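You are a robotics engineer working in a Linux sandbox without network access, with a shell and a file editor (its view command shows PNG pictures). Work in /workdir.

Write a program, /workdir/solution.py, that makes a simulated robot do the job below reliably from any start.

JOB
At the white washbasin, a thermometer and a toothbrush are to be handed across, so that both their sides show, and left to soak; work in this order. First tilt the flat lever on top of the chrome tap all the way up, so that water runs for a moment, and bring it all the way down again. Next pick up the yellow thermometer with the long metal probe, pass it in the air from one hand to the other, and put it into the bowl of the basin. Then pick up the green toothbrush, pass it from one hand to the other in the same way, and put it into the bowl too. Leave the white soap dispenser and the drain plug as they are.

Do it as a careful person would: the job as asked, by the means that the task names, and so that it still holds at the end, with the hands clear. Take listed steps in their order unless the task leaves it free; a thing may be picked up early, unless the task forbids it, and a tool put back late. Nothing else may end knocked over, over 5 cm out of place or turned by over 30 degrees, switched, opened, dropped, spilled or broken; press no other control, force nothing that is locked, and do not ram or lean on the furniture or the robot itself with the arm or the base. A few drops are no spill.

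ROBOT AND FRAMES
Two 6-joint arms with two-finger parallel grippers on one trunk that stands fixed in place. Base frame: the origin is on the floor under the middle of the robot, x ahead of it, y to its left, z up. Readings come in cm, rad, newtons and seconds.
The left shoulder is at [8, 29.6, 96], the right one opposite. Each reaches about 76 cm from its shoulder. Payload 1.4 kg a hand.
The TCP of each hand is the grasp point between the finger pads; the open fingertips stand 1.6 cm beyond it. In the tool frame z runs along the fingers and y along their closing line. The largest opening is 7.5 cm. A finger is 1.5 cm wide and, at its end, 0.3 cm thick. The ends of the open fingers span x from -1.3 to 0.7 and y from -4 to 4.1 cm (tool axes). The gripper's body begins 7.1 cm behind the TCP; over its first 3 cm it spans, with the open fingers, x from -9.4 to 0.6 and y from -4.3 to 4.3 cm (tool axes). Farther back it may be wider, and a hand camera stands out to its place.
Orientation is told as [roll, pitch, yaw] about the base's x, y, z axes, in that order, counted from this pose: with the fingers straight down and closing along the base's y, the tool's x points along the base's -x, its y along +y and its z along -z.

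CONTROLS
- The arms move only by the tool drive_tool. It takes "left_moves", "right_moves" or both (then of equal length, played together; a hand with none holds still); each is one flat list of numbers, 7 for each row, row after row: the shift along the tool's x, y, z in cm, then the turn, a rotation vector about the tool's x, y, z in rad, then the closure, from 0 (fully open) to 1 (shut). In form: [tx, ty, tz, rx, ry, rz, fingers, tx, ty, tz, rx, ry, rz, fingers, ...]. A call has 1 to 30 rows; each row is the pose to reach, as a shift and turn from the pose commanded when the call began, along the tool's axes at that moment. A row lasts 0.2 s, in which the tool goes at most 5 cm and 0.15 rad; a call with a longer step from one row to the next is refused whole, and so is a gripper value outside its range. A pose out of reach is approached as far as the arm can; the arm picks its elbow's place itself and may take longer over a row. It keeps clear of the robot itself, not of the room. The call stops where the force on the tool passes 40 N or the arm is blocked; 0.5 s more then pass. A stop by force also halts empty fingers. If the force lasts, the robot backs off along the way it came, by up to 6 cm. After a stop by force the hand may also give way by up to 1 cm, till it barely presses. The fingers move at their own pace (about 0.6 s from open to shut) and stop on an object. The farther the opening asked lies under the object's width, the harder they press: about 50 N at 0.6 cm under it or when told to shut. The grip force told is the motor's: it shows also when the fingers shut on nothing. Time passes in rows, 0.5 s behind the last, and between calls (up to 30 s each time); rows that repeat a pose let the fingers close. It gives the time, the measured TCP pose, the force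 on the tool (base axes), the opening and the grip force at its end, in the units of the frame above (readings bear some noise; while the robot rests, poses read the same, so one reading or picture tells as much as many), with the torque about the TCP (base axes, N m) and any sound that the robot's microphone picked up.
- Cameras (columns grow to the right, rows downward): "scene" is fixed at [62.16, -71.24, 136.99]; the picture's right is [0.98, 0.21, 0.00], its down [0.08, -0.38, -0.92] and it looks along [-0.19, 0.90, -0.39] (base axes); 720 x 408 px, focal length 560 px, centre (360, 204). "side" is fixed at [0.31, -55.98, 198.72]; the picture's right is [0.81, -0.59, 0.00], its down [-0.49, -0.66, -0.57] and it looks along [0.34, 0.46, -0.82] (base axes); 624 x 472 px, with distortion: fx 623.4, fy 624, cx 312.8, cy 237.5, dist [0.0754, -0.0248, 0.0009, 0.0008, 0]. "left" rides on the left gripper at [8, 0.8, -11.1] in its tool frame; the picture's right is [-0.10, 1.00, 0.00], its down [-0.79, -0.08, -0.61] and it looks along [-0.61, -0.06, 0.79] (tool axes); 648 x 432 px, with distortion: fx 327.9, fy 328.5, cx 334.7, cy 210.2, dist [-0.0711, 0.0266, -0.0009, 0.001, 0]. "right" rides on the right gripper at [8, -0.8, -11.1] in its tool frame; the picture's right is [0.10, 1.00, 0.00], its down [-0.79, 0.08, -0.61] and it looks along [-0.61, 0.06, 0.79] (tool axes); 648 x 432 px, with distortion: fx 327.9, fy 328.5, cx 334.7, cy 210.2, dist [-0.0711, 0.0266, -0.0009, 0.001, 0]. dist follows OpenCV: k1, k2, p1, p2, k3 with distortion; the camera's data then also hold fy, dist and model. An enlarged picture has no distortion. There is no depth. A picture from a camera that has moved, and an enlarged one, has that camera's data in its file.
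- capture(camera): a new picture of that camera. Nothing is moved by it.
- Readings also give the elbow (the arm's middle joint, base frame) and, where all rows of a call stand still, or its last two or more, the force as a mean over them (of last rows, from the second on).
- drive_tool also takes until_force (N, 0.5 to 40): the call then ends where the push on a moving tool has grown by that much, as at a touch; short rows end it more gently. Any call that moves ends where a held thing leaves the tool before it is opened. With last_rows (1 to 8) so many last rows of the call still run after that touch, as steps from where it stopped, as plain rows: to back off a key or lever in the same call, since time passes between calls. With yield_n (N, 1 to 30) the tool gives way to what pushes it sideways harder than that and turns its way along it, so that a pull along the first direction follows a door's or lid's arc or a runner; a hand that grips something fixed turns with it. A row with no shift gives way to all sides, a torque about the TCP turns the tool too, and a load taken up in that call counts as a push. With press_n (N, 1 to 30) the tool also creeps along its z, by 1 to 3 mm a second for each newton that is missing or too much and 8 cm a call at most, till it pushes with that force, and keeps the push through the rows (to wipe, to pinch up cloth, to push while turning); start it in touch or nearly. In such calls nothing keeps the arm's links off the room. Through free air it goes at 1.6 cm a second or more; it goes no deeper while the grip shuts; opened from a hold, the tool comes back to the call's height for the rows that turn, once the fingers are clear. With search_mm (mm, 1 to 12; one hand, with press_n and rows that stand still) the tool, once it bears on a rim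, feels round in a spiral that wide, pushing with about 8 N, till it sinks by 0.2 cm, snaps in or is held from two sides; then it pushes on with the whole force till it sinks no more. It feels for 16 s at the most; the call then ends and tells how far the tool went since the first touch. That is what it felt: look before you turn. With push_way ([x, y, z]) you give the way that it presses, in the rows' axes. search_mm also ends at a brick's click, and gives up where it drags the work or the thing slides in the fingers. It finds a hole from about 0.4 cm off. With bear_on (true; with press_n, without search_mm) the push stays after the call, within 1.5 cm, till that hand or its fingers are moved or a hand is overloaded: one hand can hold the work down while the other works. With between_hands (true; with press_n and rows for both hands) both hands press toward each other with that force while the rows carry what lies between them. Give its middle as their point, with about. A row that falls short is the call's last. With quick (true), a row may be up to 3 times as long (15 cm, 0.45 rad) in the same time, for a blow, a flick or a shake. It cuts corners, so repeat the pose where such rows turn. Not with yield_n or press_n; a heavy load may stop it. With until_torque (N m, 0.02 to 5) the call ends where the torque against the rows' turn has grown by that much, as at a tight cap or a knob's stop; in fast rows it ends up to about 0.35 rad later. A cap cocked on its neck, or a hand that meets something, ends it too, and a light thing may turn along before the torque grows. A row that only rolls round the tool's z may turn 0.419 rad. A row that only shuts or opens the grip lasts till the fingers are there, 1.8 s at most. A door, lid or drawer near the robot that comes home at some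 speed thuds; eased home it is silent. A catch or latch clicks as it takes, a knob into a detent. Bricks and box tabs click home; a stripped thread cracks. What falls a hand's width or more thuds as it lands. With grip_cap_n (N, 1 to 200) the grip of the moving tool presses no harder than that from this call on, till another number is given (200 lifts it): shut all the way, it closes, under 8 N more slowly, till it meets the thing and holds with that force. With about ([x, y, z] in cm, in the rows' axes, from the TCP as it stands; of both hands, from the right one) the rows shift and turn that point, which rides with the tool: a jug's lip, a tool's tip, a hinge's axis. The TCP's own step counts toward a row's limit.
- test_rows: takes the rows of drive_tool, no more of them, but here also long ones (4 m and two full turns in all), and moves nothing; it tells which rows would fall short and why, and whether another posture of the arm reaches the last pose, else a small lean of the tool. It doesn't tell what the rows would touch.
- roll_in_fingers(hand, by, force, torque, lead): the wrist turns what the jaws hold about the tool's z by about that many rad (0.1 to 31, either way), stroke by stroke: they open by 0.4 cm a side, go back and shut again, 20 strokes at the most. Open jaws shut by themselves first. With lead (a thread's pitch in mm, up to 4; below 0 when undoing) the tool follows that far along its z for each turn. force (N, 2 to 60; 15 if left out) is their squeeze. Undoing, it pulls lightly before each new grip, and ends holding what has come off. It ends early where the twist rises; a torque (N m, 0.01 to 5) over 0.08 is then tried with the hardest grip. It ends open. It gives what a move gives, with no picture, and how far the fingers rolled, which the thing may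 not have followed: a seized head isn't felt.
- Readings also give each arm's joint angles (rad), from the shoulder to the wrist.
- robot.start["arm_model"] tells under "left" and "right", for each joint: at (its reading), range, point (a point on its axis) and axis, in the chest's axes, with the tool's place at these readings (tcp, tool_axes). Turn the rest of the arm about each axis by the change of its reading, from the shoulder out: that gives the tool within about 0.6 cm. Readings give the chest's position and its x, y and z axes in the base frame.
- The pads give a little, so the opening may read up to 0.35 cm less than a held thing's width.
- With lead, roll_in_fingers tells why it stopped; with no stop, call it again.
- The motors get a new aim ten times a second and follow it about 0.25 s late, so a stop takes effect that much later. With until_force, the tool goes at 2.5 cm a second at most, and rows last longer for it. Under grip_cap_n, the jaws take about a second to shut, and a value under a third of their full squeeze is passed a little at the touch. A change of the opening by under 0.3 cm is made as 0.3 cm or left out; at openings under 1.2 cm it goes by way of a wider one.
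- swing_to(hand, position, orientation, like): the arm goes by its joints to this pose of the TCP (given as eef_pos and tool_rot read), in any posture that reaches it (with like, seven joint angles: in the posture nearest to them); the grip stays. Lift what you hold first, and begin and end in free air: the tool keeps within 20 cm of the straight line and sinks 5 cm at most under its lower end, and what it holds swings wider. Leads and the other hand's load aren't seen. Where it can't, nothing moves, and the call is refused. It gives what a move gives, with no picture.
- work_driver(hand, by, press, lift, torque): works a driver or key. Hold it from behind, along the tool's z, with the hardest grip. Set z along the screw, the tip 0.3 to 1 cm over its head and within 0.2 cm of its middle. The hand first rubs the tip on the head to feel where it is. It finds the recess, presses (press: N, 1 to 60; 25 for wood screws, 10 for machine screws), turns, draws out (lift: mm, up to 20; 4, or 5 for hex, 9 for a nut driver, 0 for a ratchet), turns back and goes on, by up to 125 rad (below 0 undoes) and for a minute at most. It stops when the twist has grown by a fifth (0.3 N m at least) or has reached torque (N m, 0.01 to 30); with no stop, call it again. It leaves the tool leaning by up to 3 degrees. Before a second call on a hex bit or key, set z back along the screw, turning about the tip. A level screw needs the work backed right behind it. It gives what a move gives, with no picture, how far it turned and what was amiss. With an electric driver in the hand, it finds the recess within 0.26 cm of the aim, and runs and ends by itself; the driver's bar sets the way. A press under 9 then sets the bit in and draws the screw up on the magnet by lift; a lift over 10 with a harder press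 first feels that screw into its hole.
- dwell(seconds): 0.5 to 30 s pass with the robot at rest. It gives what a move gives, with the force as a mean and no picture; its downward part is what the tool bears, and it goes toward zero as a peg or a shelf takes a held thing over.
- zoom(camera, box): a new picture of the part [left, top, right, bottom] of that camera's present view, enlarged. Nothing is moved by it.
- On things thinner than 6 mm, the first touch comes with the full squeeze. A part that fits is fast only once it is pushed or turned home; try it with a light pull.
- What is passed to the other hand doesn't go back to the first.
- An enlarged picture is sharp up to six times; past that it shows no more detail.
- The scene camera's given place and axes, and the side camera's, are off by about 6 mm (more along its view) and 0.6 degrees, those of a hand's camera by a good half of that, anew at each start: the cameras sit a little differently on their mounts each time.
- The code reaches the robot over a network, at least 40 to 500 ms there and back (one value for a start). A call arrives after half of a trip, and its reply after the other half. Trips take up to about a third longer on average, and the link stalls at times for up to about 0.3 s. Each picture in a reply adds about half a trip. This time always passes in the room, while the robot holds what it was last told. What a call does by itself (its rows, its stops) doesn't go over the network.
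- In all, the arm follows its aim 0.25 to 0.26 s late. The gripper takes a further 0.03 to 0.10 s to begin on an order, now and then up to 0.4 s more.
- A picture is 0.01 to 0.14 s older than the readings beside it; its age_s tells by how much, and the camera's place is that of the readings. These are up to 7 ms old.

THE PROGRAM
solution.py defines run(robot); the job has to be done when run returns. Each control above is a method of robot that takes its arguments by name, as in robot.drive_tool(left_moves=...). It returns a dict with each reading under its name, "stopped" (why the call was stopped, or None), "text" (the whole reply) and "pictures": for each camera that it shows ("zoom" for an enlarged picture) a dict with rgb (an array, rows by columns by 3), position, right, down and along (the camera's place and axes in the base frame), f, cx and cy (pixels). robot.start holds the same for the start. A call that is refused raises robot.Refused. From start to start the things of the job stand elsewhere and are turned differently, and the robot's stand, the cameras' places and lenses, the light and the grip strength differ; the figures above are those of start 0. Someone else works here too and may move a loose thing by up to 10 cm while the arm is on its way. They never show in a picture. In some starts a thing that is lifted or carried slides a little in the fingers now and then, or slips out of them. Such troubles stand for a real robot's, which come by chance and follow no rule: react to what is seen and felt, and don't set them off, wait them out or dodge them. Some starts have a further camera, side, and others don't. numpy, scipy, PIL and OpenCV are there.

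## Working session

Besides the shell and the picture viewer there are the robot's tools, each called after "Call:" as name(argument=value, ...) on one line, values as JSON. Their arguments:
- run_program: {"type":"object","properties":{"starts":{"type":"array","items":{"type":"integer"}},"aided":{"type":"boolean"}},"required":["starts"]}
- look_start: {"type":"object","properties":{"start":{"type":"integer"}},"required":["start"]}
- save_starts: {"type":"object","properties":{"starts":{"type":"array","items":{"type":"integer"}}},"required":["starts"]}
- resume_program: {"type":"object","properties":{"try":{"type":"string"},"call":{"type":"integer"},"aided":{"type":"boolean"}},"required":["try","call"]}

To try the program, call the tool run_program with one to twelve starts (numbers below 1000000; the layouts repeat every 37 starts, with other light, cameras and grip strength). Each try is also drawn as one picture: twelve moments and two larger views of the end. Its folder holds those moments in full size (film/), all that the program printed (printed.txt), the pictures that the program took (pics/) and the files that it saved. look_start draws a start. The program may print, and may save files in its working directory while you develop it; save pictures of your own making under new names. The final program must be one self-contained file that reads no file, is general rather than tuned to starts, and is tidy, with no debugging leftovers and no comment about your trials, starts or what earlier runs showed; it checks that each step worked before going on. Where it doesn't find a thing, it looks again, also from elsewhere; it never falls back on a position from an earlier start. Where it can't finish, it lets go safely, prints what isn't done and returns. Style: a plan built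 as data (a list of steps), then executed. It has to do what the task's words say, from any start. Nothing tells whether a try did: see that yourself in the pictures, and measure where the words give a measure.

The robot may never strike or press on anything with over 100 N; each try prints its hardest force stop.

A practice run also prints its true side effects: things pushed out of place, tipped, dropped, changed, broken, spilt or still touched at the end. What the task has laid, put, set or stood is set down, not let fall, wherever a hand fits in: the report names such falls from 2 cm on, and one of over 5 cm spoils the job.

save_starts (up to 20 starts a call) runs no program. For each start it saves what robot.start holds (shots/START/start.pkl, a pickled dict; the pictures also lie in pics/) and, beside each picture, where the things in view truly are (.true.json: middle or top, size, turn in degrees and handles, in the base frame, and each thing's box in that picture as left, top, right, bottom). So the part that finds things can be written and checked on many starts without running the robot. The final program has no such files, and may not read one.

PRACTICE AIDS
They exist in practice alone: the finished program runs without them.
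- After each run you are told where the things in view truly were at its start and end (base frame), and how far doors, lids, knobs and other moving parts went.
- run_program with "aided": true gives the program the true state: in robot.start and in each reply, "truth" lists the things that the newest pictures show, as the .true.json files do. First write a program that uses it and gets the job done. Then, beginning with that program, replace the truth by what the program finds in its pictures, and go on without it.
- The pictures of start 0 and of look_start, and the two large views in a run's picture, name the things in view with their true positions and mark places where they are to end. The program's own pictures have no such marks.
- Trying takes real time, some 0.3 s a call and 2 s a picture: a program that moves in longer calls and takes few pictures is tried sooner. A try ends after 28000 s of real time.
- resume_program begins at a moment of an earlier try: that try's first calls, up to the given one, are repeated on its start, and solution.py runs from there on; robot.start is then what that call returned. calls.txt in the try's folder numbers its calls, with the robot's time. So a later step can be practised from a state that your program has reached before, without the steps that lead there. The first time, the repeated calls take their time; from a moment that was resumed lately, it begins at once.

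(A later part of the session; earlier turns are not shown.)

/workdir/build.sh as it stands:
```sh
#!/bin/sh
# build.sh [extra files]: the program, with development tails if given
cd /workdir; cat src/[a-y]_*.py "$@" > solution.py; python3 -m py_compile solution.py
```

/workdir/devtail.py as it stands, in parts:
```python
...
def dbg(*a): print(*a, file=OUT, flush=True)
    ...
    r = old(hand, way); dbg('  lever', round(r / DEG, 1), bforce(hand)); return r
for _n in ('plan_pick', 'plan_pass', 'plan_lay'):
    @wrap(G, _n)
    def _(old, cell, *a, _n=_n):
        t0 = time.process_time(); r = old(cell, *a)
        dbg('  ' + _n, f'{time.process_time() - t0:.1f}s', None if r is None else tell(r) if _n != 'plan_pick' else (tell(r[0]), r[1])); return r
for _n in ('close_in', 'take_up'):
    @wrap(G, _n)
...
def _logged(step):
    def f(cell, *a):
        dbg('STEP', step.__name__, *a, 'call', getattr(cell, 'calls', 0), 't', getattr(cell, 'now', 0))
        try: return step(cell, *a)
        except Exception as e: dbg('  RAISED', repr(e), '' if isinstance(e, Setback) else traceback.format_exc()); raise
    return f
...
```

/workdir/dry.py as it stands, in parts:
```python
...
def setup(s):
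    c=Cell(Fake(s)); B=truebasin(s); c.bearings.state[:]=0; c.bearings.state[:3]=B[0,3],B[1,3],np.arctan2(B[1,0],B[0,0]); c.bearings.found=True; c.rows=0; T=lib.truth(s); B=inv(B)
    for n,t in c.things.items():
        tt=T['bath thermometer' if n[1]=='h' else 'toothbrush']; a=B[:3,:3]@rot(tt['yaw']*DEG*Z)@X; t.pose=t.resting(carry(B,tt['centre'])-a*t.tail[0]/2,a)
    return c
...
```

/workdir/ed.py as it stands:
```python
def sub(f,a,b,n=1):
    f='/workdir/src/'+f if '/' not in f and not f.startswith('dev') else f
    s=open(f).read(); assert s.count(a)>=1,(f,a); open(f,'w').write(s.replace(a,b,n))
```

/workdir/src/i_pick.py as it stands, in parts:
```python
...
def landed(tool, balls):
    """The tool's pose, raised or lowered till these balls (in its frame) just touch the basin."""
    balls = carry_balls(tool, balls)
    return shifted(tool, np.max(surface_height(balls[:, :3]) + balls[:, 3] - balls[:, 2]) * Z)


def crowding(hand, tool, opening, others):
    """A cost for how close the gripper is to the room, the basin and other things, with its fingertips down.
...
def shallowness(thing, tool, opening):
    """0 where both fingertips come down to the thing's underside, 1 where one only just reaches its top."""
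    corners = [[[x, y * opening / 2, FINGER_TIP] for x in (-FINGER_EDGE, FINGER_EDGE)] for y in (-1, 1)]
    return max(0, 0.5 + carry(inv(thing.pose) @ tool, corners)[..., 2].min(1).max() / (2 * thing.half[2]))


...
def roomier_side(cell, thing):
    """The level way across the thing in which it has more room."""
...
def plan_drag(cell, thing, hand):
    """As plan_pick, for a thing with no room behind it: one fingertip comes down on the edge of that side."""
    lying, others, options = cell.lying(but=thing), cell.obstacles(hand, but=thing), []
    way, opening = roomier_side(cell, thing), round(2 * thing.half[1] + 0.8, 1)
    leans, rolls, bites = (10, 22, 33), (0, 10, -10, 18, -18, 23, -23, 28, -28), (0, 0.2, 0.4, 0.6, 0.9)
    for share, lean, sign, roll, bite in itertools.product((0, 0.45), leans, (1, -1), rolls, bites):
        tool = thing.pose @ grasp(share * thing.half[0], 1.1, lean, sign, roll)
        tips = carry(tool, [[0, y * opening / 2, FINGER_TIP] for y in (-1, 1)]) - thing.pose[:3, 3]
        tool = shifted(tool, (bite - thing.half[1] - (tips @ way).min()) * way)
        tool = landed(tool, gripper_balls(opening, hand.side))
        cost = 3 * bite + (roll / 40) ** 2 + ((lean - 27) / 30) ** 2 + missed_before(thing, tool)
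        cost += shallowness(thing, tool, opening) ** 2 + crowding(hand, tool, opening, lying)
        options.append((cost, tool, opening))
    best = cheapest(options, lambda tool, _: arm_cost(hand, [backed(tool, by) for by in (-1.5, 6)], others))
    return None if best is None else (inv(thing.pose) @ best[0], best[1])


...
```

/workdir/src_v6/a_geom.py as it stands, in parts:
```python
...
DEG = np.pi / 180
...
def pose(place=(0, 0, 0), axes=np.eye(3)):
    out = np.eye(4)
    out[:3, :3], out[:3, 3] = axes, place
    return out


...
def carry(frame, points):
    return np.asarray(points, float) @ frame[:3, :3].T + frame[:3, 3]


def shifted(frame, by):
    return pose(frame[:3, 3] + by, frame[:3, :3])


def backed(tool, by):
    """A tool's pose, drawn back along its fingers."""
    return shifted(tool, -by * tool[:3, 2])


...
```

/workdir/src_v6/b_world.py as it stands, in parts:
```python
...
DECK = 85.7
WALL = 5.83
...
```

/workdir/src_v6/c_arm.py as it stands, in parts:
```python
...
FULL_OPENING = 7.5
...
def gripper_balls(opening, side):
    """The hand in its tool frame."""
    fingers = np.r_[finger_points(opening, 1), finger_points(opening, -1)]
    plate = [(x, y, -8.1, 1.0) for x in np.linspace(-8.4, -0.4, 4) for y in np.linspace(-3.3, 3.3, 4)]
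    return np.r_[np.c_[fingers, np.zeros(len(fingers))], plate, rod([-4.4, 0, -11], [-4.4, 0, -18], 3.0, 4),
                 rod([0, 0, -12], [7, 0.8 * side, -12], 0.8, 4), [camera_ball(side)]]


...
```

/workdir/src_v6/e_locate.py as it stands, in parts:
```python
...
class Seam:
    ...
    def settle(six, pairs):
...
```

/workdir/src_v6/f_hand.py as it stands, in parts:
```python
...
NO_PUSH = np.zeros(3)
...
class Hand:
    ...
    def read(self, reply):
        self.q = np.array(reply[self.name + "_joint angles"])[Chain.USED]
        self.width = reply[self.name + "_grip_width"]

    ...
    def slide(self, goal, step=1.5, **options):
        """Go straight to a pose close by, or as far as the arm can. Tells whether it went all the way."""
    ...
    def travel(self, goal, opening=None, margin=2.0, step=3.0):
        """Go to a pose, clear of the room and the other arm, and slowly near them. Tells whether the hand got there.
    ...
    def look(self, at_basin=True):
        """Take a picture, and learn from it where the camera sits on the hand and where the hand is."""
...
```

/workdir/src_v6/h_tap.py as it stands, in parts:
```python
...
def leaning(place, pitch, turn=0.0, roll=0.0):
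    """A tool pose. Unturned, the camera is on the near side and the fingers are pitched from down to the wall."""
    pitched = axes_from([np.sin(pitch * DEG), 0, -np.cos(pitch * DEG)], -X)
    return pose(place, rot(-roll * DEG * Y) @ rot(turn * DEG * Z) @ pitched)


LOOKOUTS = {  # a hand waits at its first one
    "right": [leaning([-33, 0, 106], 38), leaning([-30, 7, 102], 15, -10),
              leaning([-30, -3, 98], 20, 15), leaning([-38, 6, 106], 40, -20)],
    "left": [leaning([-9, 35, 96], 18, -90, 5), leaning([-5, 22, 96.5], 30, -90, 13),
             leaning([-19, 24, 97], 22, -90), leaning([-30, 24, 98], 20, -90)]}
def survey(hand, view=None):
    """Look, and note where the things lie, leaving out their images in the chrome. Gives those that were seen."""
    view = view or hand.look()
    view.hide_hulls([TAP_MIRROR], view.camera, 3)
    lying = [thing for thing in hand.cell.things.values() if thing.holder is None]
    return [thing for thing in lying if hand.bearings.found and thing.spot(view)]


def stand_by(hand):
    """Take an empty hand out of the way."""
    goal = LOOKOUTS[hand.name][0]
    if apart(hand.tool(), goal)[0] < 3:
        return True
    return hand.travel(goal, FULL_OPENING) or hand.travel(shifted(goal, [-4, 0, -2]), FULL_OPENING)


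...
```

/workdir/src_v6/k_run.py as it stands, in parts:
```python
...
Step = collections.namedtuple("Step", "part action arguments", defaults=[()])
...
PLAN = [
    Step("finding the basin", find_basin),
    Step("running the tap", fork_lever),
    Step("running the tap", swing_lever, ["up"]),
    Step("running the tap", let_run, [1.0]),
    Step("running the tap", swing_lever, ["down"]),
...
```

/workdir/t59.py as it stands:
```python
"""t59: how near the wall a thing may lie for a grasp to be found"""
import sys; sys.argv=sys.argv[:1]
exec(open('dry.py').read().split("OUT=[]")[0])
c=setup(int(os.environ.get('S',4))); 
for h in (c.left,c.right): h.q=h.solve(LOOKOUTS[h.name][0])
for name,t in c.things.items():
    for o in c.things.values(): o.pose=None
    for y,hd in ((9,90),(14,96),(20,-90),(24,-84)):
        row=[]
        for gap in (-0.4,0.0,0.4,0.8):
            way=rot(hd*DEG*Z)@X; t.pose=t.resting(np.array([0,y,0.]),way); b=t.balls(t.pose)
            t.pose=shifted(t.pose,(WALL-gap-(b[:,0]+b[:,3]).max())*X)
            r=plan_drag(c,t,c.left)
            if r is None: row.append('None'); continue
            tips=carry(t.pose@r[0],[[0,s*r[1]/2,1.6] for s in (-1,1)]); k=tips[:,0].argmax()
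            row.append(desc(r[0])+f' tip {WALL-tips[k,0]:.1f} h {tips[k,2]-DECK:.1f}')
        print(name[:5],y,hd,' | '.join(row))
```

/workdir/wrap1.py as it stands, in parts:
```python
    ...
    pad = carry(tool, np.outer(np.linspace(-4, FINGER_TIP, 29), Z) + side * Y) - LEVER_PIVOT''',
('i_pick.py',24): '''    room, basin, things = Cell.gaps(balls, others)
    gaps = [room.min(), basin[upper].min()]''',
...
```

```bash
cd /workdir; cat x6.py; python3 - <<'E'
from ed import sub
sub('i_pick.py','''    way, opening = roomier_side(cell, thing), round(2 * thing.half[1] + 0.8, 1)
''','''    way, opening = roomier_side(cell, thing), 0.0
''')
sub('i_pick.py','''        tool = landed(tool, gripper_balls(opening, hand.side))
        cost = 3 * bite''','''        tool = shifted(landed(tool, gripper_balls(opening, hand.side)), 2 * thing.half[2] * Z)
        cost = 3 * bite''')
sub('i_pick.py','''        cost += shallowness(thing, tool, opening) ** 2 + crowding(hand, tool, opening, lying)
''','''        cost += crowding(hand, tool, opening, lying)
''')
E
python3 t59.py
python3 - <<'E'
import sys; sys.argv=sys.argv[:1]
exec(open('/workdir/dry.py').read().split("OUT=[]")[0])
for s in range(37):
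    try: c=setup(s)
    except Exception as e: continue
    print(s,[(t.pose[:2,3].round(1).tolist(),round(np.arctan2(t.pose[1,0],t.pose[0,0])/DEG)) for t in c.things.values()])
E
```

```text
# ======== development only: thermometer only, let fall once on the way to the pass, to practise the recovery
PLAN[:] = [s for s in PLAN if 'tap' not in s.part and 'toothbrush' not in s.part]
_chance = {}
@wrap(Hand, 'drive')
def _(old, self, path, opening=None, push=None, rest=1):
    path = list(path)
    if not _chance:
        g = np.random.default_rng(int(self.cell.robot.start['pictures']['left']['rgb'].astype(int).sum()))
        _chance.update(x=g.uniform(-17, -6), done=False)
    if self.load is not None and not _chance['done'] and self.load.taker is None and len(path) > 11:
        _chance['done'] = True
        n = next((i for i, q in enumerate(path) if self.tool(q)[0, 3] < _chance['x']), len(path) - 1)
        old(self, path[:n + 1], opening, push, 0); dbg('DROP at', self.tool()[:3, 3], self.cell.calls)
        old(self, [self.q], self.width + 0.5, None, 1); old(self, [self.q], 0, None, 3)
    return old(self, path, opening, push, rest)
therm 9 90 off  2.3 sg +1 lean 22 roll  28 turn 0 tip 0.5 h 1.7 | off  2.3 sg +1 lean 22 roll  28 turn 0 tip 0.6 h 1.7 | off  2.3 sg +1 lean 22 roll  28 turn 0 tip 0.6 h 1.7 | off  2.3 sg +1 lean 22 roll  28 turn 0 tip 0.8 h 1.7
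therm 14 96 off  2.3 sg +1 lean 22 roll  28 turn -0 tip 0.6 h 1.7 | off  2.3 sg +1 lean 22 roll  28 turn -0 tip 0.6 h 1.7 | off  2.3 sg +1 lean 22 roll  28 turn -0 tip 1.0 h 1.7 | off  2.5 sg +1 lean 33 roll  23 turn 0 tip 1.4 h 1.8
therm 20 -90 off  1.5 sg -1 lean 22 roll  28 turn 0 tip 0.5 h 1.7 | off  1.7 sg -1 lean 10 roll  28 turn 0 tip 0.4 h 1.6 | off  1.7 sg -1 lean 10 roll  28 turn 0 tip 0.4 h 1.6 | off  1.5 sg -1 lean 22 roll  28 turn 0 tip 0.8 h 1.7
therm 24 -84 off -0.4 sg -1 lean 22 roll  28 turn 0 tip 0.4 h 1.7 | off -0.4 sg -1 lean 22 roll  28 turn 0 tip 0.4 h 1.7 | off -0.4 sg -1 lean 22 roll  28 turn 0 tip 0.8 h 1.7 | off -0.4 sg -1 lean 22 roll  28 turn 0 tip 1.2 h 1.7
tooth 9 90 off  3.2 sg +1 lean 22 roll  28 turn 0 tip 0.6 h 1.5 | off  3.2 sg +1 lean 22 roll  28 turn 0 tip 0.5 h 1.5 | off  3.2 sg +1 lean 22 roll  28 turn 0 tip 0.5 h 1.5 | off  3.2 sg +1 lean 22 roll  28 turn 0 tip 0.9 h 1.5
tooth 14 96 off  3.2 sg +1 lean 22 roll  28 turn -0 tip 0.5 h 1.5 | off  3.2 sg +1 lean 22 roll  28 turn -0 tip 0.9 h 1.5 | off  3.4 sg +1 lean 33 roll  23 turn 0 tip 1.3 h 1.6 | off  3.4 sg +1 lean 33 roll  23 turn 0 tip 1.7 h 1.6
tooth 20 -90 off  2.4 sg -1 lean 22 roll  28 turn 0 tip 0.6 h 1.5 | off  2.4 sg -1 lean 22 roll  28 turn 0 tip 0.5 h 1.5 | off  2.4 sg -1 lean 22 roll  28 turn 0 tip 0.5 h 1.5 | off  2.4 sg -1 lean 22 roll  28 turn 0 tip 0.9 h 1.5
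tooth 24 -84 off -0.4 sg -1 lean 22 roll  28 turn 0 tip 0.8 h 1.5 | off -0.4 sg -1 lean 22 roll  28 turn 0 tip 1.2 h 1.5 | off -0.6 sg -1 lean 33 roll  23 turn -0 tip 1.6 h 1.6 | off -0.6 sg -1 lean 33 roll  23 turn -0 tip 2.0 h 1.6
0 [([1.6, 13.0], 75), ([-9.3, 24.8], 177)]
1 [([1.3, 8.4], 84), ([-4.7, 11.4], 90)]
2 [([2.0, 8.4], 98), ([-4.7, 19.2], 90)]
3 [([1.8, 6.8], 90), ([-3.5, 8.7], 96)]
4 [([0.8, 10.8], 90), ([-4.7, 12.4], 90)]
5 [([0.5, 15.4], -82), ([-4.7, 10.4], 90)]
6 [([2.7, 15.1], -88), ([-4.7, 12.7], 90)]
7 [([-1.0, 22.4], -91), ([-4.7, 12.3], 90)]
8 [([0.8, 12.2], 90), ([-4.7, 13.7], 90)]
9 [([2.6, 20.9], -88), ([-4.7, 12.3], 90)]
10 [([1.7, 9.3], 79), ([-4.7, 13.0], 90)]
11 [([2.1, 26.6], -91), ([-4.7, 12.0], 90)]
12 [([-0.0, 14.2], -67), ([-4.6, 11.6], 90)]
13 [([0.7, 10.6], 90), ([-4.7, 12.3], 90)]
14 [([2.3, 13.4], 85), ([-4.7, 10.2], 90)]
15 [([1.5, 21.3], -80), ([-3.0, 15.9], 90)]
16 [([2.0, 7.6], 79), ([-2.1, 15.4], 90)]
17 [([2.7, 19.9], -106), ([-4.7, 13.8], 90)]
18 [([0.8, 8.3], 90), ([-2.8, 10.6], -93)]
19 [([3.0, 16.8], -91), ([-2.6, 10.8], 91)]
20 [([1.4, 22.8], -81), ([-4.7, 18.4], 90)]
21 [([0.8, 8.8], 90), ([-4.7, 10.4], 90)]
22 [([1.0, 21.0], -81), ([-3.9, 23.0], -89)]
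23 [([-0.9, 19.0], -93), ([-10.8, 26.3], 5)]
24 [([3.3, 13.7], 107), ([-4.7, 14.2], 90)]
25 [([-0.7, 19.0], -81), ([-4.6, 12.1], 90)]
26 [([-0.8, 18.2], -87), ([-4.7, 19.1], 90)]
27 [([3.0, 22.6], -94), ([-3.5, 9.5], 98)]
28 [([-0.0, 14.8], 93), ([-4.7, 18.9], 90)]
29 [([0.8, 11.8], 90), ([-4.7, 13.4], 90)]
30 [([2.4, 13.1], 81), ([-3.4, 23.5], -98)]
31 [([0.6, 13.9], 96), ([-4.7, 13.0], 90)]
32 [([1.8, 16.2], 80), ([-4.7, 10.6], 90)]
33 [([2.6, 17.6], -99), ([-4.4, 18.9], -89)]
34 [([0.2, 21.9], -94), ([-4.4, 20.6], -89)]
35 [([1.6, 10.1], 74), ([-3.3, 16.2], 90)]
36 [([0.8, 9.4], 90), ([-3.3, 8.5], 91)]
```

```bash
cd /workdir; cat > x7.py <<'E'


# ======== development only: each thing is first shoved against the wall, to practise the recovery
def shove(cell, name):
    thing, hand = cell.things[name], cell.left
    stand_by(cell.right)
    y = thing.pose[1, 3] + 1.5 * np.sign(thing.pose[1, 0]) * (1 if name[1] == 'h' else 2)
    def at(x): return shifted(leaning([0, 0, 0], 25, -90, 20), np.array([x, y, DECK + 0.55]) - leaning([0, 0, 0], 25, -90, 20)[:3, 2] * 1.6)
    x0 = carry(thing.pose, (y - thing.pose[1, 3]) / thing.pose[1, 0] * X)[0] - thing.half[1] - 1.2
    hand.travel(shifted(at(x0), 4 * Z), 0.0); hand.look(); hand.settle(shifted(at(x0), 2 * Z)); hand.slide(at(x0), step=0.5)
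    end = at(WALL - 2 * thing.half[1] - 0.1)
    hand.slide(end, step=0.35); hand.slide(shifted(backed(end, 6), -1 * X), push=NO_PUSH)
    thing.pose = None
    hand.travel(LOOKOUTS['left'][1], FULL_OPENING); survey(hand); dbg('SHOVED', name)
_p = [s for s in PLAN if 'tap' not in s.part]; PLAN[:] = []
for s in _p:
    if s.arguments and 'pick_up' in str(s.action.__closure__[0].cell_contents): PLAN.append(Step('shove ' + s.arguments[0], _logged(shove), s.arguments))
    PLAN.append(s)
E
python3 - <<'E'
import re
s=open('/workdir/devtail.py').read()
s=s.replace("for _n in ('plan_pick', 'plan_pass', 'plan_lay'):","for _n in ('plan_pick', 'plan_drag', 'plan_pass', 'plan_lay'):").replace("if _n != 'plan_pick' else","if _n not in ('plan_pick', 'plan_drag') else").replace("for _n in ('close_in', 'take_up'):","for _n in ('close_in', 'take_up', 'drag'):")
open('/workdir/devtail.py','w').write(s)
E
./build.sh devtail.py x7.py; cd /tmp && python3 -c "
import sys; sys.path.insert(0,'/workdir'); import solution as s; print([(p.part[:12],p.arguments) for p in s.PLAN]); print(s.leaning([0,0,0],25,-90,20))"
```

```text
[('finding the ', ()), ('looking for ', ()), ('shove thermo', ['thermometer']), ('handing the ', ['thermometer']), ('handing the ', ['thermometer']), ('handing the ', ['thermometer']), ('shove toothb', ['toothbrush']), ('handing the ', ['toothbrush']), ('handing the ', ['toothbrush']), ('handing the ', ['toothbrush']), ('taking the h', ())]
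[[ 0.14  0.94  0.31  0.  ]
 [ 0.91  0.   -0.42  0.  ]
 [-0.4   0.34 -0.85  0.  ]
 [ 0.    0.    0.    1.  ]]
```

Call:
run_program(starts=[264,265,273,278], aided=true)

```text
start 264: the program ran to its end; ended at 290 s after 117 calls; force stops 0; side effects: none; picture: runs/024_start264/film.png
truly, at the start (base frame, cm): basin tap lever middle [65.4, 1.8, 100.6], turned to -0.0 degrees (shut 0.0, open 28.0); bath thermometer middle [60.1, 11.2, 86.3], turned -37.0 degrees; washbasin middle [55.2, -8.9, 79.8], turned 45.0 degrees; toothbrush middle [53.9, 9.0, 86.6], turned 135.0 degrees; bath thermometer button middle [53.7, 16.1, 87.3], slid to -0.0 (shut 0.0, open 0.3); toilet roll middle [38.9, 28.3, 67.7], turned 45.0 degrees; washstand upper drawer middle [46.8, -17.2, 67.9], slid to 0.0 (shut 0.0, open 26.0); pop-up plug middle [55.5, -11.0, 77.7], slid to 0.0 (shut 0.0, open 1.4); flush plate small button middle [31.8, 43.7, 103.8], slid to -0.0 (shut 0.0, open 0.3); flush plate large button middle [24.9, 50.5, 103.8], slid to -0.0 (shut 0.0, open 0.3); basin tap collar middle [66.6, 3.0, 98.9], turned to -0.0 degrees (shut -45.0, open 45.0)
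truly, at the end (base frame, cm): basin tap lever middle [65.4, 1.8, 100.6], turned to -0.0 degrees (shut 0.0, open 28.0); bath thermometer middle [47.8, -13.6, 76.8], turned -44.0 degrees; washbasin middle [55.2, -8.9, 79.8], turned 45.0 degrees; toothbrush middle [52.4, -2.6, 76.9], turned 149.0 degrees; flush plate small button middle [31.8, 43.7, 103.8], slid to -0.0 (shut 0.0, open 0.3); toilet roll middle [38.9, 28.3, 67.7], turned 45.0 degrees; flush plate large button middle [24.9, 50.5, 103.8], slid to -0.0 (shut 0.0, open 0.3); bath thermometer button middle [42.0, -8.1, 76.3], slid to -0.0 (shut 0.0, open 0.3); pop-up plug middle [55.5, -11.0, 77.7], slid to 0.0 (shut 0.0, open 1.4); basin tap collar middle [66.6, 3.0, 98.9], turned to -0.0 degrees (shut -45.0, open 45.0); washstand upper drawer middle [46.8, -17.2, 67.9], slid to 0.0 (shut 0.0, open 26.0)
truly, parts that move: basin tap lever turns from 0 (shut) to 28 (open) degrees: -0 at the start, -0 to -0 on the way, -0 at the end; bath thermometer button slides from 0 (shut) to 3 (open) mm: -0 at the start, -0 to 0.8 on the way, -0 at the end; washstand upper drawer slides from 0 (shut) to 260 (open) mm: 0 at the start, 0 to 0 on the way, 0 at the end; pop-up plug slides from 0 (shut) to 14 (open) mm: 0 at the start, 0 to 0 on the way, 0 at the end; flush plate small button slides from 0 (shut) to 3 (open) mm: -0 at the start, -0 to -0 on the way, -0 at the end; flush plate large button slides from 0 (shut) to 3 (open) mm: -0 at the start, -0 to -0 on the way, -0 at the end; basin tap collar turns from -45 (shut) to 45 (open) degrees: -0 at the start, -0 to -0 on the way, -0 at the end; white hand soap dispenser pump slides from 0 (shut) to 14 (open) mm: -0 at the start, -0 to -0 on the way, -0 at the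 end

start 265: the program ran to its end; ended at 437 s after 175 calls; force stops 0; side effects: none; picture: runs/024_start265/film.png
truly, at the start (base frame, cm): basin tap lever middle [65.4, 1.8, 100.6], turned to -0.0 degrees (shut 0.0, open 28.0); bath thermometer middle [61.5, 12.1, 86.3], turned -43.0 degrees; washbasin middle [55.2, -8.9, 79.8], turned 45.0 degrees; toothbrush middle [52.3, 10.6, 86.6], turned 135.0 degrees; bath thermometer button middle [55.6, 17.6, 87.2], slid to -0.0 (shut 0.0, open 0.3); toilet roll middle [38.9, 28.3, 67.7], turned 45.0 degrees; washstand upper drawer middle [46.8, -17.2, 67.9], slid to 0.0 (shut 0.0, open 26.0); flush plate small button middle [31.8, 43.7, 103.8], slid to -0.0 (shut 0.0, open 0.3); pop-up plug middle [55.5, -11.0, 77.7], slid to 0.0 (shut 0.0, open 1.4); flush plate large button middle [24.9, 50.5, 103.8], slid to -0.0 (shut 0.0, open 0.3); basin tap collar middle [66.6, 3.0, 98.9], turned to -0.0 degrees (shut -45.0, open 45.0)
truly, at the end (base frame, cm): basin tap lever middle [65.4, 1.8, 100.6], turned to -0.0 degrees (shut 0.0, open 28.0); bath thermometer middle [48.5, -12.6, 76.7], turned -45.0 degrees; washbasin middle [55.2, -8.9, 79.8], turned 45.0 degrees; toothbrush middle [48.0, -15.3, 76.7], turned 137.0 degrees; flush plate small button middle [31.8, 43.7, 103.8], slid to -0.0 (shut 0.0, open 0.3); toilet roll middle [38.9, 28.3, 67.7], turned 45.0 degrees; flush plate large button middle [24.9, 50.5, 103.8], slid to -0.0 (shut 0.0, open 0.3); pop-up plug middle [55.5, -11.0, 77.7], slid to 0.0 (shut 0.0, open 1.4); bath thermometer button middle [42.8, -7.0, 76.3], slid to -0.0 (shut 0.0, open 0.3); basin tap collar middle [66.6, 3.0, 98.9], turned to -0.0 degrees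 (shut -45.0, open 45.0); washstand upper drawer middle [46.8, -17.2, 67.9], slid to 0.0 (shut 0.0, open 26.0); white hand soap dispenser pump middle [85.4, -12.6, 102.7], slid to -0.0 (shut 0.0, open 1.4); hand soap dispenser middle [84.6, -12.2, 92.9], turned 45.0 degrees
truly, parts that move: basin tap lever turns from 0 (shut) to 28 (open) degrees: -0 at the start, -0 to -0 on the way, -0 at the end; bath thermometer button slides from 0 (shut) to 3 (open) mm: -0 at the start, -0 to -0 on the way, -0 at the end; washstand upper drawer slides from 0 (shut) to 260 (open) mm: 0 at the start, 0 to 0 on the way, 0 at the end; flush plate small button slides from 0 (shut) to 3 (open) mm: -0 at the start, -0 to -0 on the way, -0 at the end; pop-up plug slides from 0 (shut) to 14 (open) mm: 0 at the start, 0 to 0 on the way, 0 at the end; flush plate large button slides from 0 (shut) to 3 (open) mm: -0 at the start, -0 to -0 on the way, -0 at the end; basin tap collar turns from -45 (shut) to 45 (open) degrees: -0 at the start, -0 to -0 on the way, -0 at the end; white hand soap dispenser pump slides from 0 (shut) to 14 (open) mm: -0 at the start, -0 to -0 on the way, -0 at the end

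start 273: the program ran to its end; ended at 278 s after 113 calls; force stops 0; side effects: none; picture: runs/024_start273/film.png
truly, at the start (base frame, cm): basin tap lever middle [65.4, 1.8, 100.6], turned to -0.0 degrees (shut 0.0, open 28.0); bath thermometer middle [55.5, 18.0, 86.3], turned 130.0 degrees; washbasin middle [55.2, -8.9, 79.8], turned 45.0 degrees; toothbrush middle [54.1, 8.9, 86.6], turned 135.0 degrees; toilet roll middle [38.9, 28.3, 67.7], turned 45.0 degrees; bath thermometer button middle [60.7, 11.8, 87.3], slid to -0.0 (shut 0.0, open 0.3); washstand upper drawer middle [46.8, -17.2, 67.9], slid to 0.0 (shut 0.0, open 26.0); flush plate small button middle [31.8, 43.7, 103.8], slid to -0.0 (shut 0.0, open 0.3); pop-up plug middle [55.5, -11.0, 77.7], slid to 0.0 (shut 0.0, open 1.4); flush plate large button middle [24.9, 50.5, 103.8], slid to -0.0 (shut 0.0, open 0.3); basin tap collar middle [66.6, 3.0, 98.9], turned to -0.0 degrees (shut -45.0, open 45.0)
truly, at the end (base frame, cm): basin tap lever middle [65.4, 1.8, 100.6], turned to -0.0 degrees (shut 0.0, open 28.0); bath thermometer middle [49.3, -14.9, 76.8], turned -59.0 degrees; washbasin middle [55.2, -8.9, 79.8], turned 45.0 degrees; toothbrush middle [48.9, -4.6, 76.8], turned 178.0 degrees; flush plate small button middle [31.8, 43.7, 103.8], slid to -0.0 (shut 0.0, open 0.3); toilet roll middle [38.9, 28.3, 67.7], turned 45.0 degrees; flush plate large button middle [24.9, 50.5, 103.8], slid to -0.0 (shut 0.0, open 0.3); bath thermometer button middle [45.2, -8.0, 76.1], slid to -0.0 (shut 0.0, open 0.3); pop-up plug middle [55.5, -11.0, 77.7], slid to 0.0 (shut 0.0, open 1.4); basin tap collar middle [66.6, 3.0, 98.9], turned to -0.0 degrees (shut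 -45.0, open 45.0); washstand upper drawer middle [46.8, -17.2, 67.9], slid to 0.0 (shut 0.0, open 26.0); white hand soap dispenser pump middle [87.3, -14.9, 102.7], slid to -0.0 (shut 0.0, open 1.4)
truly, parts that move: basin tap lever turns from 0 (shut) to 28 (open) degrees: -0 at the start, -0 to -0 on the way, -0 at the end; bath thermometer button slides from 0 (shut) to 3 (open) mm: -0 at the start, -0 to -0 on the way, -0 at the end; washstand upper drawer slides from 0 (shut) to 260 (open) mm: 0 at the start, 0 to 0 on the way, 0 at the end; flush plate small button slides from 0 (shut) to 3 (open) mm: -0 at the start, -0 to -0 on the way, -0 at the end; pop-up plug slides from 0 (shut) to 14 (open) mm: 0 at the start, 0 to 0 on the way, 0 at the end; flush plate large button slides from 0 (shut) to 3 (open) mm: -0 at the start, -0 to -0 on the way, -0 at the end; basin tap collar turns from -45 (shut) to 45 (open) degrees: -0 at the start, -0 to -0 on the way, -0 at the end; white hand soap dispenser pump slides from 0 (shut) to 14 (open) mm: -0 at the start, -0 to -0 on the way, -0 at the end

start 278: the program ran to its end; ended at 794 s after 324 calls; force stops 0; side effects: none; picture: runs/024_start278/film.png
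truly, at the start (base frame, cm): basin tap lever middle [68.9, -1.8, 100.6], turned to -0.0 degrees (shut 0.0, open 28.0); bath thermometer middle [63.9, 9.7, 86.3], turned -46.0 degrees; washbasin middle [58.8, -12.4, 79.8], turned 45.0 degrees; toothbrush middle [58.6, 7.2, 86.6], turned 136.0 degrees; bath thermometer button middle [58.3, 15.4, 87.2], slid to -0.0 (shut 0.0, open 0.3); toilet roll middle [42.4, 24.7, 67.7], turned 45.0 degrees; flush plate small button middle [35.3, 40.1, 103.8], slid to -0.0 (shut 0.0, open 0.3); washstand upper drawer middle [50.3, -20.8, 67.9], slid to 0.0 (shut 0.0, open 26.0); pop-up plug middle [59.0, -14.5, 77.7], slid to 0.0 (shut 0.0, open 1.4); flush plate large button middle [28.5, 47.0, 103.8], slid to -0.0 (shut 0.0, open 0.3); basin tap collar middle [70.1, -0.6, 98.9], turned to -0.0 degrees (shut -45.0, open 45.0)
truly, at the end (base frame, cm): basin tap lever middle [68.9, -1.8, 100.6], turned to -0.0 degrees (shut 0.0, open 28.0); bath thermometer middle [51.7, -13.5, 76.8], turned 105.0 degrees; washbasin middle [58.8, -12.4, 79.8], turned 45.0 degrees; toothbrush middle [65.1, 12.2, 86.4], turned 135.0 degrees; flush plate small button middle [35.3, 40.1, 103.8], slid to -0.0 (shut 0.0, open 0.3); toilet roll middle [42.4, 24.7, 67.7], turned 45.0 degrees; bath thermometer button middle [53.8, -21.3, 76.3], slid to -0.0 (shut 0.0, open 0.3); flush plate large button middle [28.5, 47.0, 103.8], slid to -0.0 (shut 0.0, open 0.3); pop-up plug middle [59.0, -14.5, 77.7], slid to 0.0 (shut 0.0, open 1.4); basin tap collar middle [70.1, -0.6, 98.9], turned to -0.0 degrees (shut -45.0, open 45.0); washstand upper drawer middle [50.3, -20.8, 67.9], slid to 0.0 (shut 0.0, open 26.0); white hand soap dispenser pump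 middle [88.1, -15.3, 102.7], slid to -0.0 (shut 0.0, open 1.4); hand soap dispenser middle [87.3, -14.9, 92.9], turned 45.0 degrees
truly, parts that move: basin tap lever turns from 0 (shut) to 28 (open) degrees: -0 at the start, -0 to -0 on the way, -0 at the end; bath thermometer button slides from 0 (shut) to 3 (open) mm: -0 at the start, -0 to -0 on the way, -0 at the end; flush plate small button slides from 0 (shut) to 3 (open) mm: -0 at the start, -0 to -0 on the way, -0 at the end; washstand upper drawer slides from 0 (shut) to 260 (open) mm: 0 at the start, 0 to 0 on the way, 0 at the end; pop-up plug slides from 0 (shut) to 14 (open) mm: 0 at the start, 0 to 0 on the way, 0 at the end; flush plate large button slides from 0 (shut) to 3 (open) mm: -0 at the start, -0 to -0 on the way, -0 at the end; basin tap collar turns from -45 (shut) to 45 (open) degrees: -0 at the start, -0 to -0 on the way, -0 at the end; white hand soap dispenser pump slides from 0 (shut) to 14 (open) mm: -0 at the start, -0 to -0 on the way, -0 at the end
Not done: handing the toothbrush across into the bowl, taking the hands away (no hand can get at the toothbrush).
```

```bash
cd /workdir; for s in 264 265 273 278; do echo == $s; grep -E "SHOVED|plan_pick|plan_drag|  drag|take_up|close_in|spot|RAISED|!|STEP pass" runs/024_start$s/dbg.txt | awk '/SHOVED/{p=1; split($0,a," "); n=a[2]; print prev} /STEP pass/{p=0} p&&(!/spot/||$0~n){print} {prev=$0}' | cut -c1-150 | head -75; done
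```

```text
== 264
    spot toothbrush [-4.5 10.1 86.3] 90 v6.9 err [ 0.22 -0.31 -0.3 ] yaw 0 tilt 0
SHOVED thermometer
  plan_pick 1.3s None
  plan_pick 1.2s None
  plan_drag 0.4s ('[-0.4  0.4  2.4] x[-0.93  0.18 -0.33] z[ 0.37  0.44 -0.82]', 0.0)
    spot thermometer [ 4.2 16.  86.4] -83 v2.3 err [0.07 0.15 0.11] yaw 0 tilt 2
    spot thermometer [ 4.3 16.  86.4] -83 v3.4 err [0.12 0.21 0.19] yaw 0 tilt 2
  close_in left True
    spot thermometer [ 2.8 15.7 86.3] -82 v4.4 err [0.1  0.14 0.04] yaw 0 tilt 2
  drag left None
  plan_pick 1.7s ('[-2.5 -0.2  1.5] x[-0.84  0.13 -0.53] z[ 0.54  0.2  -0.81]', np.float64(3.8))
    spot thermometer [ 2.9 15.8 86.3] -82 v6.0 err [ 0.17  0.26 -0.04] yaw 0 tilt 2
    spot thermometer [ 2.9 15.8 86.3] -82 v7.5 err [ 0.17  0.23 -0.04] yaw 0 tilt 2
  close_in left True
  take_up left True
    spot toothbrush [ 3.2  8.6 86.2] 82 v1.3 err [-0.3  -0.58  0.16] yaw 1 tilt 100
SHOVED toothbrush
  plan_pick 1.1s ('[-2.1  0.3  1.4] x[ 0.76 -0.08 -0.64] z[-0.63 -0.32 -0.71]', np.float64(2.2))
    spot toothbrush [ 3.4  9.5 86.2] 81 v1.3 err [-0.02  0.32  0.13] yaw 0 tilt 100
    spot toothbrush [ 3.4  9.2 86.2] 82 v1.3 err [-0.13  0.    0.14] yaw 1 tilt 100
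  close_in left True
  take_up left True
== 265
    spot toothbrush [-4.6 12.6 86.3] 91 v6.4 err [ 0.13 -0.12 -0.32] yaw 1 tilt 0
SHOVED thermometer
  plan_pick 1.8s None
  plan_pick 1.4s None
  plan_drag 0.5s ('[-0.4  0.2  2.4] x[-0.93  0.18 -0.33] z[ 0.37  0.44 -0.82]', 0.0)
    spot thermometer [ 4.3 15.2 86.4] -84 v2.3 err [ 0.07 -0.06  0.12] yaw 1 tilt 2
    spot thermometer [ 4.4 15.3 86.4] -84 v3.3 err [0.05 0.04 0.15] yaw 1 tilt 2
  close_in left True
    spot thermometer [ 3.1 15.5 86.3] -82 v4.3 err [ 0.08  0.36 -0.04] yaw 1 tilt 2
  drag left None
  plan_pick 1.1s ('[-2.5 -0.3  1.6] x[-0.84  0.16 -0.52] z[ 0.54  0.25 -0.8 ]', np.float64(3.8))
    spot thermometer [ 3.2 15.5 86.3] -82 v5.7 err [ 0.16  0.38 -0.09] yaw 1 tilt 2
    spot thermometer [ 3.3 15.4 86.3] -83 v7.1 err [ 0.16  0.26 -0.1 ] yaw 0 tilt 2
  close_in left True
  take_up left True
    spot toothbrush [ 5.  11.8 86.3] 90 v0.3 err [-0.18  0.39  0.15] yaw 0 tilt 102
SHOVED toothbrush
  plan_pick 1.4s None
  plan_pick 1.3s None
  plan_drag 0.3s ('[3.2 0.4 2.3] x[ 0.93 -0.18 -0.33] z[-0.37 -0.44 -0.82]', 0.0)
    spot toothbrush [ 5.  12.1 86.3] 91 v0.6 err [-0.17  0.68  0.16] yaw 1 tilt 102
    spot toothbrush [ 5.1 12.2 86.3] 91 v0.9 err [-0.09  0.78  0.15] yaw 1 tilt 102
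  close_in left True
    spot toothbrush [ 5.1 11.9 86.3] 90 v1.2 err [-0.27  0.44  0.17] yaw 0 tilt 90
  drag left None
  plan_pick 1.0s None
  plan_pick 1.4s None
  plan_drag 0.7s ('[0.4 0.4 2.3] x[ 0.93 -0.18 -0.33] z[-0.37 -0.44 -0.82]', 0.0)
    spot toothbrush [ 5.1 11.6 86.3] 91 v1.2 err [-0.25  0.21  0.18] yaw 1 tilt 90
    spot toothbrush [ 5.1 11.6 86.3] 91 v1.2 err [-0.24  0.23  0.16] yaw 1 tilt 90
  close_in left True
    spot toothbrush [ 5.1 10.9 86.3] 91 v1.2 err [-0.28 -0.44  0.16] yaw -1 tilt 98
  drag left None
  plan_pick 1.1s None
  plan_pick 1.5s None
  plan_drag 0.5s ('[0.4 0.6 2.2] x[ 0.93 -0.18 -0.33] z[-0.37 -0.44 -0.82]', 0.0)
    spot toothbrush [ 5.2 11.2 86.3] 91 v1.2 err [-0.24 -0.11  0.17] yaw -1 tilt 98
    spot toothbrush [ 5.2 11.2 86.3] 91 v1.2 err [-0.23 -0.15  0.16] yaw -1 tilt 98
  close_in left True
    spot toothbrush [ 4.4 11.  86.3] 92 v1.2 err [-0.03 -0.29 -0.14] yaw -0 tilt 2
  drag left None
  plan_pick 2.0s None
  plan_pick 2.8s None
  plan_drag 1.0s ('[3.2 0.2 2.3] x[ 0.93 -0.18 -0.33] z[-0.37 -0.44 -0.82]', 0.0)
    spot toothbrush [ 4.4 11.3 86.3] 92 v1.5 err [-0.02  0.02 -0.14] yaw -0 tilt 2
    spot toothbrush [ 4.4 11.4 86.3] 92 v2.0 err [-0.    0.09 -0.15] yaw 0 tilt 2
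  close_in left True
    spot toothbrush [ 1.5 10.7 86.3] 94 v1.5 err [ 0.33 -0.54  0.08] yaw -1 tilt 97
  drag left None
  plan_pick 1.3s ('[3.4 0.2 1.5] x[ 0.84 -0.13 -0.53] z[-0.54 -0.2  -0.81]', np.float64(2.6))
    spot toothbrush [ 1.6 11.  86.3] 95 v3.2 err [ 0.37 -0.19  0.07] yaw -0 tilt 97
    spot toothbrush [ 1.6 10.9 86.2] 95 v5.1 err [ 0.35 -0.26  0.07] yaw -0 tilt 97
  close_in left True
  take_up left True
== 273
    spot toothbrush [-4.5  9.9 86.3] 90 v6.6 err [ 0.14 -0.34 -0.32] yaw 0 tilt 0
SHOVED thermometer
  plan_pick 0.9s None
  plan_pick 1.4s None
  plan_drag 0.3s ('[ 0.4 -0.6  2.4] x[ 0.93 -0.18 -0.33] z[-0.37 -0.44 -0.82]', 0.0)
    spot thermometer [ 3.9 13.4 86.4] 82 v2.1 err [0.04 0.25 0.26] yaw -0 tilt 2
    spot thermometer [ 4.  13.5 86.4] 82 v2.1 err [0.07 0.42 0.24] yaw 0 tilt 2
  close_in left True
    spot thermometer [ 2.7 13.5 86.4] 85 v2.3 err [-0.05  0.01  0.07] yaw 0 tilt 2
  drag left None
  plan_pick 1.3s ('[-1.6  0.3  1.5] x[ 0.93  0.06 -0.36] z[-0.33 -0.28 -0.9 ]', np.float64(3.8))
    spot thermometer [ 2.8 13.6 86.3] 85 v3.4 err [0.02 0.12 0.07] yaw 0 tilt 2
    spot thermometer [ 2.8 13.7 86.3] 85 v4.6 err [0.03 0.14 0.05] yaw 0 tilt 2
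  close_in left True
  take_up left True
    spot toothbrush [ 3.6  8.6 86.2] 84 v1.2 err [-0.19 -0.04  0.18] yaw 1 tilt 100
SHOVED toothbrush
  plan_pick 0.9s ('[-2.1  0.3  1.5] x[ 0.76 -0.08 -0.64] z[-0.63 -0.32 -0.71]', np.float64(2.2))
    spot toothbrush [ 3.6  8.9 86.2] 84 v1.2 err [-0.16  0.23  0.15] yaw 1 tilt 100
    spot toothbrush [ 3.6  8.8 86.2] 84 v1.2 err [-0.18  0.15  0.14] yaw 1 tilt 100
  close_in left True
  take_up left True
== 278
    spot toothbrush [-2.6 10.4 86.3] 91 v5.8 err [-0.02 -0.41 -0.29] yaw 0 tilt 0
SHOVED thermometer
  plan_pick 0.9s None
  plan_pick 1.0s None
  plan_drag 0.3s ('[-0.4  0.   2.3] x[-0.93  0.18 -0.33] z[ 0.37  0.44 -0.82]', 0.0)
    spot thermometer [ 4.5 16.6 86.4] -87 v2.3 err [-0.11 -0.26  0.18] yaw -0 tilt 2
    spot thermometer [ 4.5 16.9 86.4] -87 v3.4 err [-0.05 -0.01  0.22] yaw 0 tilt 2
  close_in left True
    spot thermometer [ 2.8 17.3 86.4] -84 v1.2 err [0.02 0.1  0.05] yaw -0 tilt 2
  drag left None
  plan_pick 1.4s ('[-2.5 -0.3  1.6] x[-0.84  0.16 -0.52] z[ 0.54  0.25 -0.8 ]', np.float64(3.8))
    spot thermometer [ 2.9 17.4 86.3] -84 v2.6 err [ 0.11  0.25 -0.  ] yaw -0 tilt 2
    spot thermometer [ 2.9 17.3 86.3] -84 v3.8 err [ 0.11  0.15 -0.01] yaw -0 tilt 2
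  close_in left True
  take_up left True
    spot toothbrush [ 5.3 10.  86.3] 92 v1.0 err [-0.23 -0.13  0.16] yaw -0 tilt 101
SHOVED toothbrush
  plan_pick 1.1s None
  plan_pick 1.0s None
  plan_drag 0.4s ('[3.2 0.6 2.3] x[ 0.93 -0.18 -0.33] z[-0.37 -0.44 -0.82]', 0.0)
    spot toothbrush [ 5.2 10.4 86.3] 93 v1.3 err [-0.38  0.3   0.16] yaw 1 tilt 101
    spot toothbrush [ 5.3 10.5 86.3] 93 v1.6 err [-0.3   0.36  0.15] yaw 1 tilt 101
  close_in left True
    spot toothbrush [ 5.2 10.7 86.3] 92 v1.9 err [-0.37  0.53  0.16] yaw 0 tilt 101
  drag left None
  plan_pick 1.2s None
  plan_pick 2.0s None
  plan_drag 0.7s ('[3.2 0.4 2.3] x[ 0.93 -0.18 -0.33] z[-0.37 -0.44 -0.82]', 0.0)
    spot toothbrush [ 5.2 10.7 86.3] 93 v2.2 err [-0.34  0.53  0.16] yaw 1 tilt 101
    spot toothbrush [ 5.3 10.7 86.3] 93 v2.4 err [-0.29  0.6   0.15] yaw 1 tilt 101
  close_in left True
    spot toothbrush [ 5.2 10.7 86.3] 93 v2.7 err [-0.33  0.51  0.16] yaw 1 tilt 101
  drag left None
  plan_pick 1.6s None
  plan_pick 1.8s None
  plan_drag 0.6s ('[3.2 0.6 2.3] x[ 0.93 -0.18 -0.33] z[-0.37 -0.44 -0.82]', 0.0)
    spot toothbrush [ 5.2 10.8 86.3] 93 v3.0 err [-0.33  0.67  0.16] yaw 1 tilt 101
    spot toothbrush [ 5.4 11.  86.2] 93 v3.3 err [-0.21  0.85  0.14] yaw 1 tilt 101
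  close_in left True
    spot toothbrush [ 5.3 10.7 86.3] 92 v3.6 err [-0.29  0.57  0.16] yaw 0 tilt 95
  drag left None
  plan_pick 2.0s None
  plan_pick 1.9s None
  plan_drag 0.6s ('[0.6 0.7 2.2] x[ 0.84 -0.26 -0.48] z[-0.54 -0.39 -0.74]', 0.0)
    spot toothbrush [ 5.3 10.9 86.2] 93 v3.6 err [-0.26  0.78  0.18] yaw 1 tilt 95
    spot toothbrush [ 5.5 11.2 86.2] 92 v3.6 err [-0.1   1.04  0.14] yaw 0 tilt 95
  close_in left True
    spot toothbrush [ 5.3 10.8 86.2] 93 v3.5 err [-0.28  0.7   0.07] yaw 1 tilt 80
  drag left None
  plan_pick 2.7s None
  plan_pick 1.9s None
  plan_drag 0.9s ('[3.2 0.6 2.3] x[ 0.93 -0.18 -0.33] z[-0.37 -0.44 -0.82]', 0.0)
    spot toothbrush [ 5.3 10.7 86.3] 93 v3.8 err [-0.28  0.6   0.06] yaw 1 tilt 80
    spot toothbrush [ 5.4 10.8 86.3] 93 v4.1 err [-0.19  0.63  0.05] yaw 1 tilt 80
  close_in left True
    spot toothbrush [ 5.3 10.6 86.3] 92 v4.4 err [-0.28  0.45  0.07] yaw 0 tilt 76
  drag left None
  plan_pick 1.4s None
  plan_pick 2.1s None
  plan_drag 0.7s ('[0.6 0.7 2.2] x[ 0.84 -0.26 -0.48] z[-0.54 -0.39 -0.74]', 0.0)
    spot toothbrush [ 5.3 10.7 86.2] 93 v4.4 err [-0.25  0.56  0.06] yaw 1 tilt 76
    spot toothbrush [ 5.5 10.9 86.2] 92 v4.4 err [-0.11  0.78  0.04] yaw 0 tilt 76
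  close_in left True
    spot toothbrush [ 5.3 10.6 86.2] 92 v4.2 err [-0.26  0.46  0.06] yaw 0 tilt 79
  drag left None
  RAISED Setback("the toothbrush couldn't be picked up") 
  plan_pick 1.5s None
  plan_pick 1.6s None
  plan_drag 0.5s ('[0.6 0.7 2.3] x[ 0.84 -0.26 -0.48] z[-0.54 -0.39 -0.74]', 0.0)
    spot toothbrush [ 5.3 10.7 86.2] 93 v4.2 err [-0.25  0.55  0.07] yaw 1 tilt 79
    spot toothbrush [ 5.5 10.9 86.2] 92 v4.2 err [-0.1   0.74  0.04] yaw 0 tilt 79
  close_in left True
    spot toothbrush [ 5.3 10.5 86.3] 92 v4.2 err [-0.32  0.45  0.06] yaw 0 tilt 74
  drag left None
  plan_pick 1.5s None
```

```bash
cd /workdir; cat t26.py; grep -nE "look|settle|plan_drag" runs/024_start278/dbg.txt | awk '/plan_drag/{n++} n>=2&&n<=3' | cut -c1-160
```

```text
from dev import *
import sys
run=sys.argv[1]; h=sys.argv[2]; a,b=int(sys.argv[3]),int(sys.argv[4]); s=int(run.split('start')[1])
LOG,V=pickle.load(open(run+'/dev.pkl','rb')); st=pickle.load(open(f'shots/{s%37}/start.pkl','rb')); cmd=toolpose(st,h)
ch=Chain(st['arm_model'][h],pose(st['chest position'],np.array(st['chest axes']).T)); first=3 if h=='left' else 18
for i,(c,arg,r,state,_) in enumerate(LOG):
    if h+'_moves' in arg:
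        cmd=cmd@twist(np.array(arg[h+'_moves'][-7:-1])); m=toolpose(r,h); q=np.array(r[h+'_joint angles'])[Chain.USED]
        Bp=Bearings.basin(state); B=Bp[:3,:3]; own=state[first:first+15]; T=inv(Bp)@ch.forward(q+own[:6])@twist(own[6:12]); w=r[h+'_grip_width']
        tips=carry(T,[[0,-w/2,1.6],[0,w/2,1.6]])
        if a<=i+1<=b: print(i+1,r['time'],len(arg[h+'_moves'])//7,'T',T[:3,3],'tips',tips[0],tips[1],'w',w,'cmd-m',(cmd[:3,3]-m[:3,3])@B,'F',(np.array(r[h+'_contact_force'])@B).round(1),r['stopped'] or '')
        if r['stopped']: cmd=m
89:  plan_drag 0.4s ('[3.2 0.6 2.3] x[ 0.93 -0.18 -0.33] z[-0.37 -0.44 -0.82]', 0.0)
90:  look 82 left 012 23 at [ 1.51 15.5  93.63] step [-0.01 -0.22 -0.23] [-0.2  0.4  0.1]
93:    settle left [0.1] True
94:  look 84 left 02 24 at [ 3.1  14.63 90.9 ] step [-0.05 -0.13  0.04] [ 0.  -0.   0.1]
97:    settle left [0.1] True
98:  look 89 left 012 28 at [-0.19 15.86 92.99] step [0.28 0.19 0.18] [ 0.3  0.4 -0.3]
105:  plan_drag 0.7s ('[3.2 0.4 2.3] x[ 0.93 -0.18 -0.33] z[-0.37 -0.44 -0.82]', 0.0)
106:  look 93 left 02 23 at [ 2.   15.99 93.6 ] step [-0.1   0.09  0.01] [ 0.2 -0.1 -0.1]
109:    settle left [0.24, 0.37, 0.52] True
110:  look 97 left 02 22 at [ 3.25 14.54 91.16] step [ 0.02 -0.21  0.01] [ 0.1 -0.1  0.1]
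113:    settle left [0.41, 0.18, 1.14] True
114:  look 104 left 012 32 at [-0.1  16.13 93.08] step [0.05 0.18 0.05] [ 0.1  0.1 -0.1]
```

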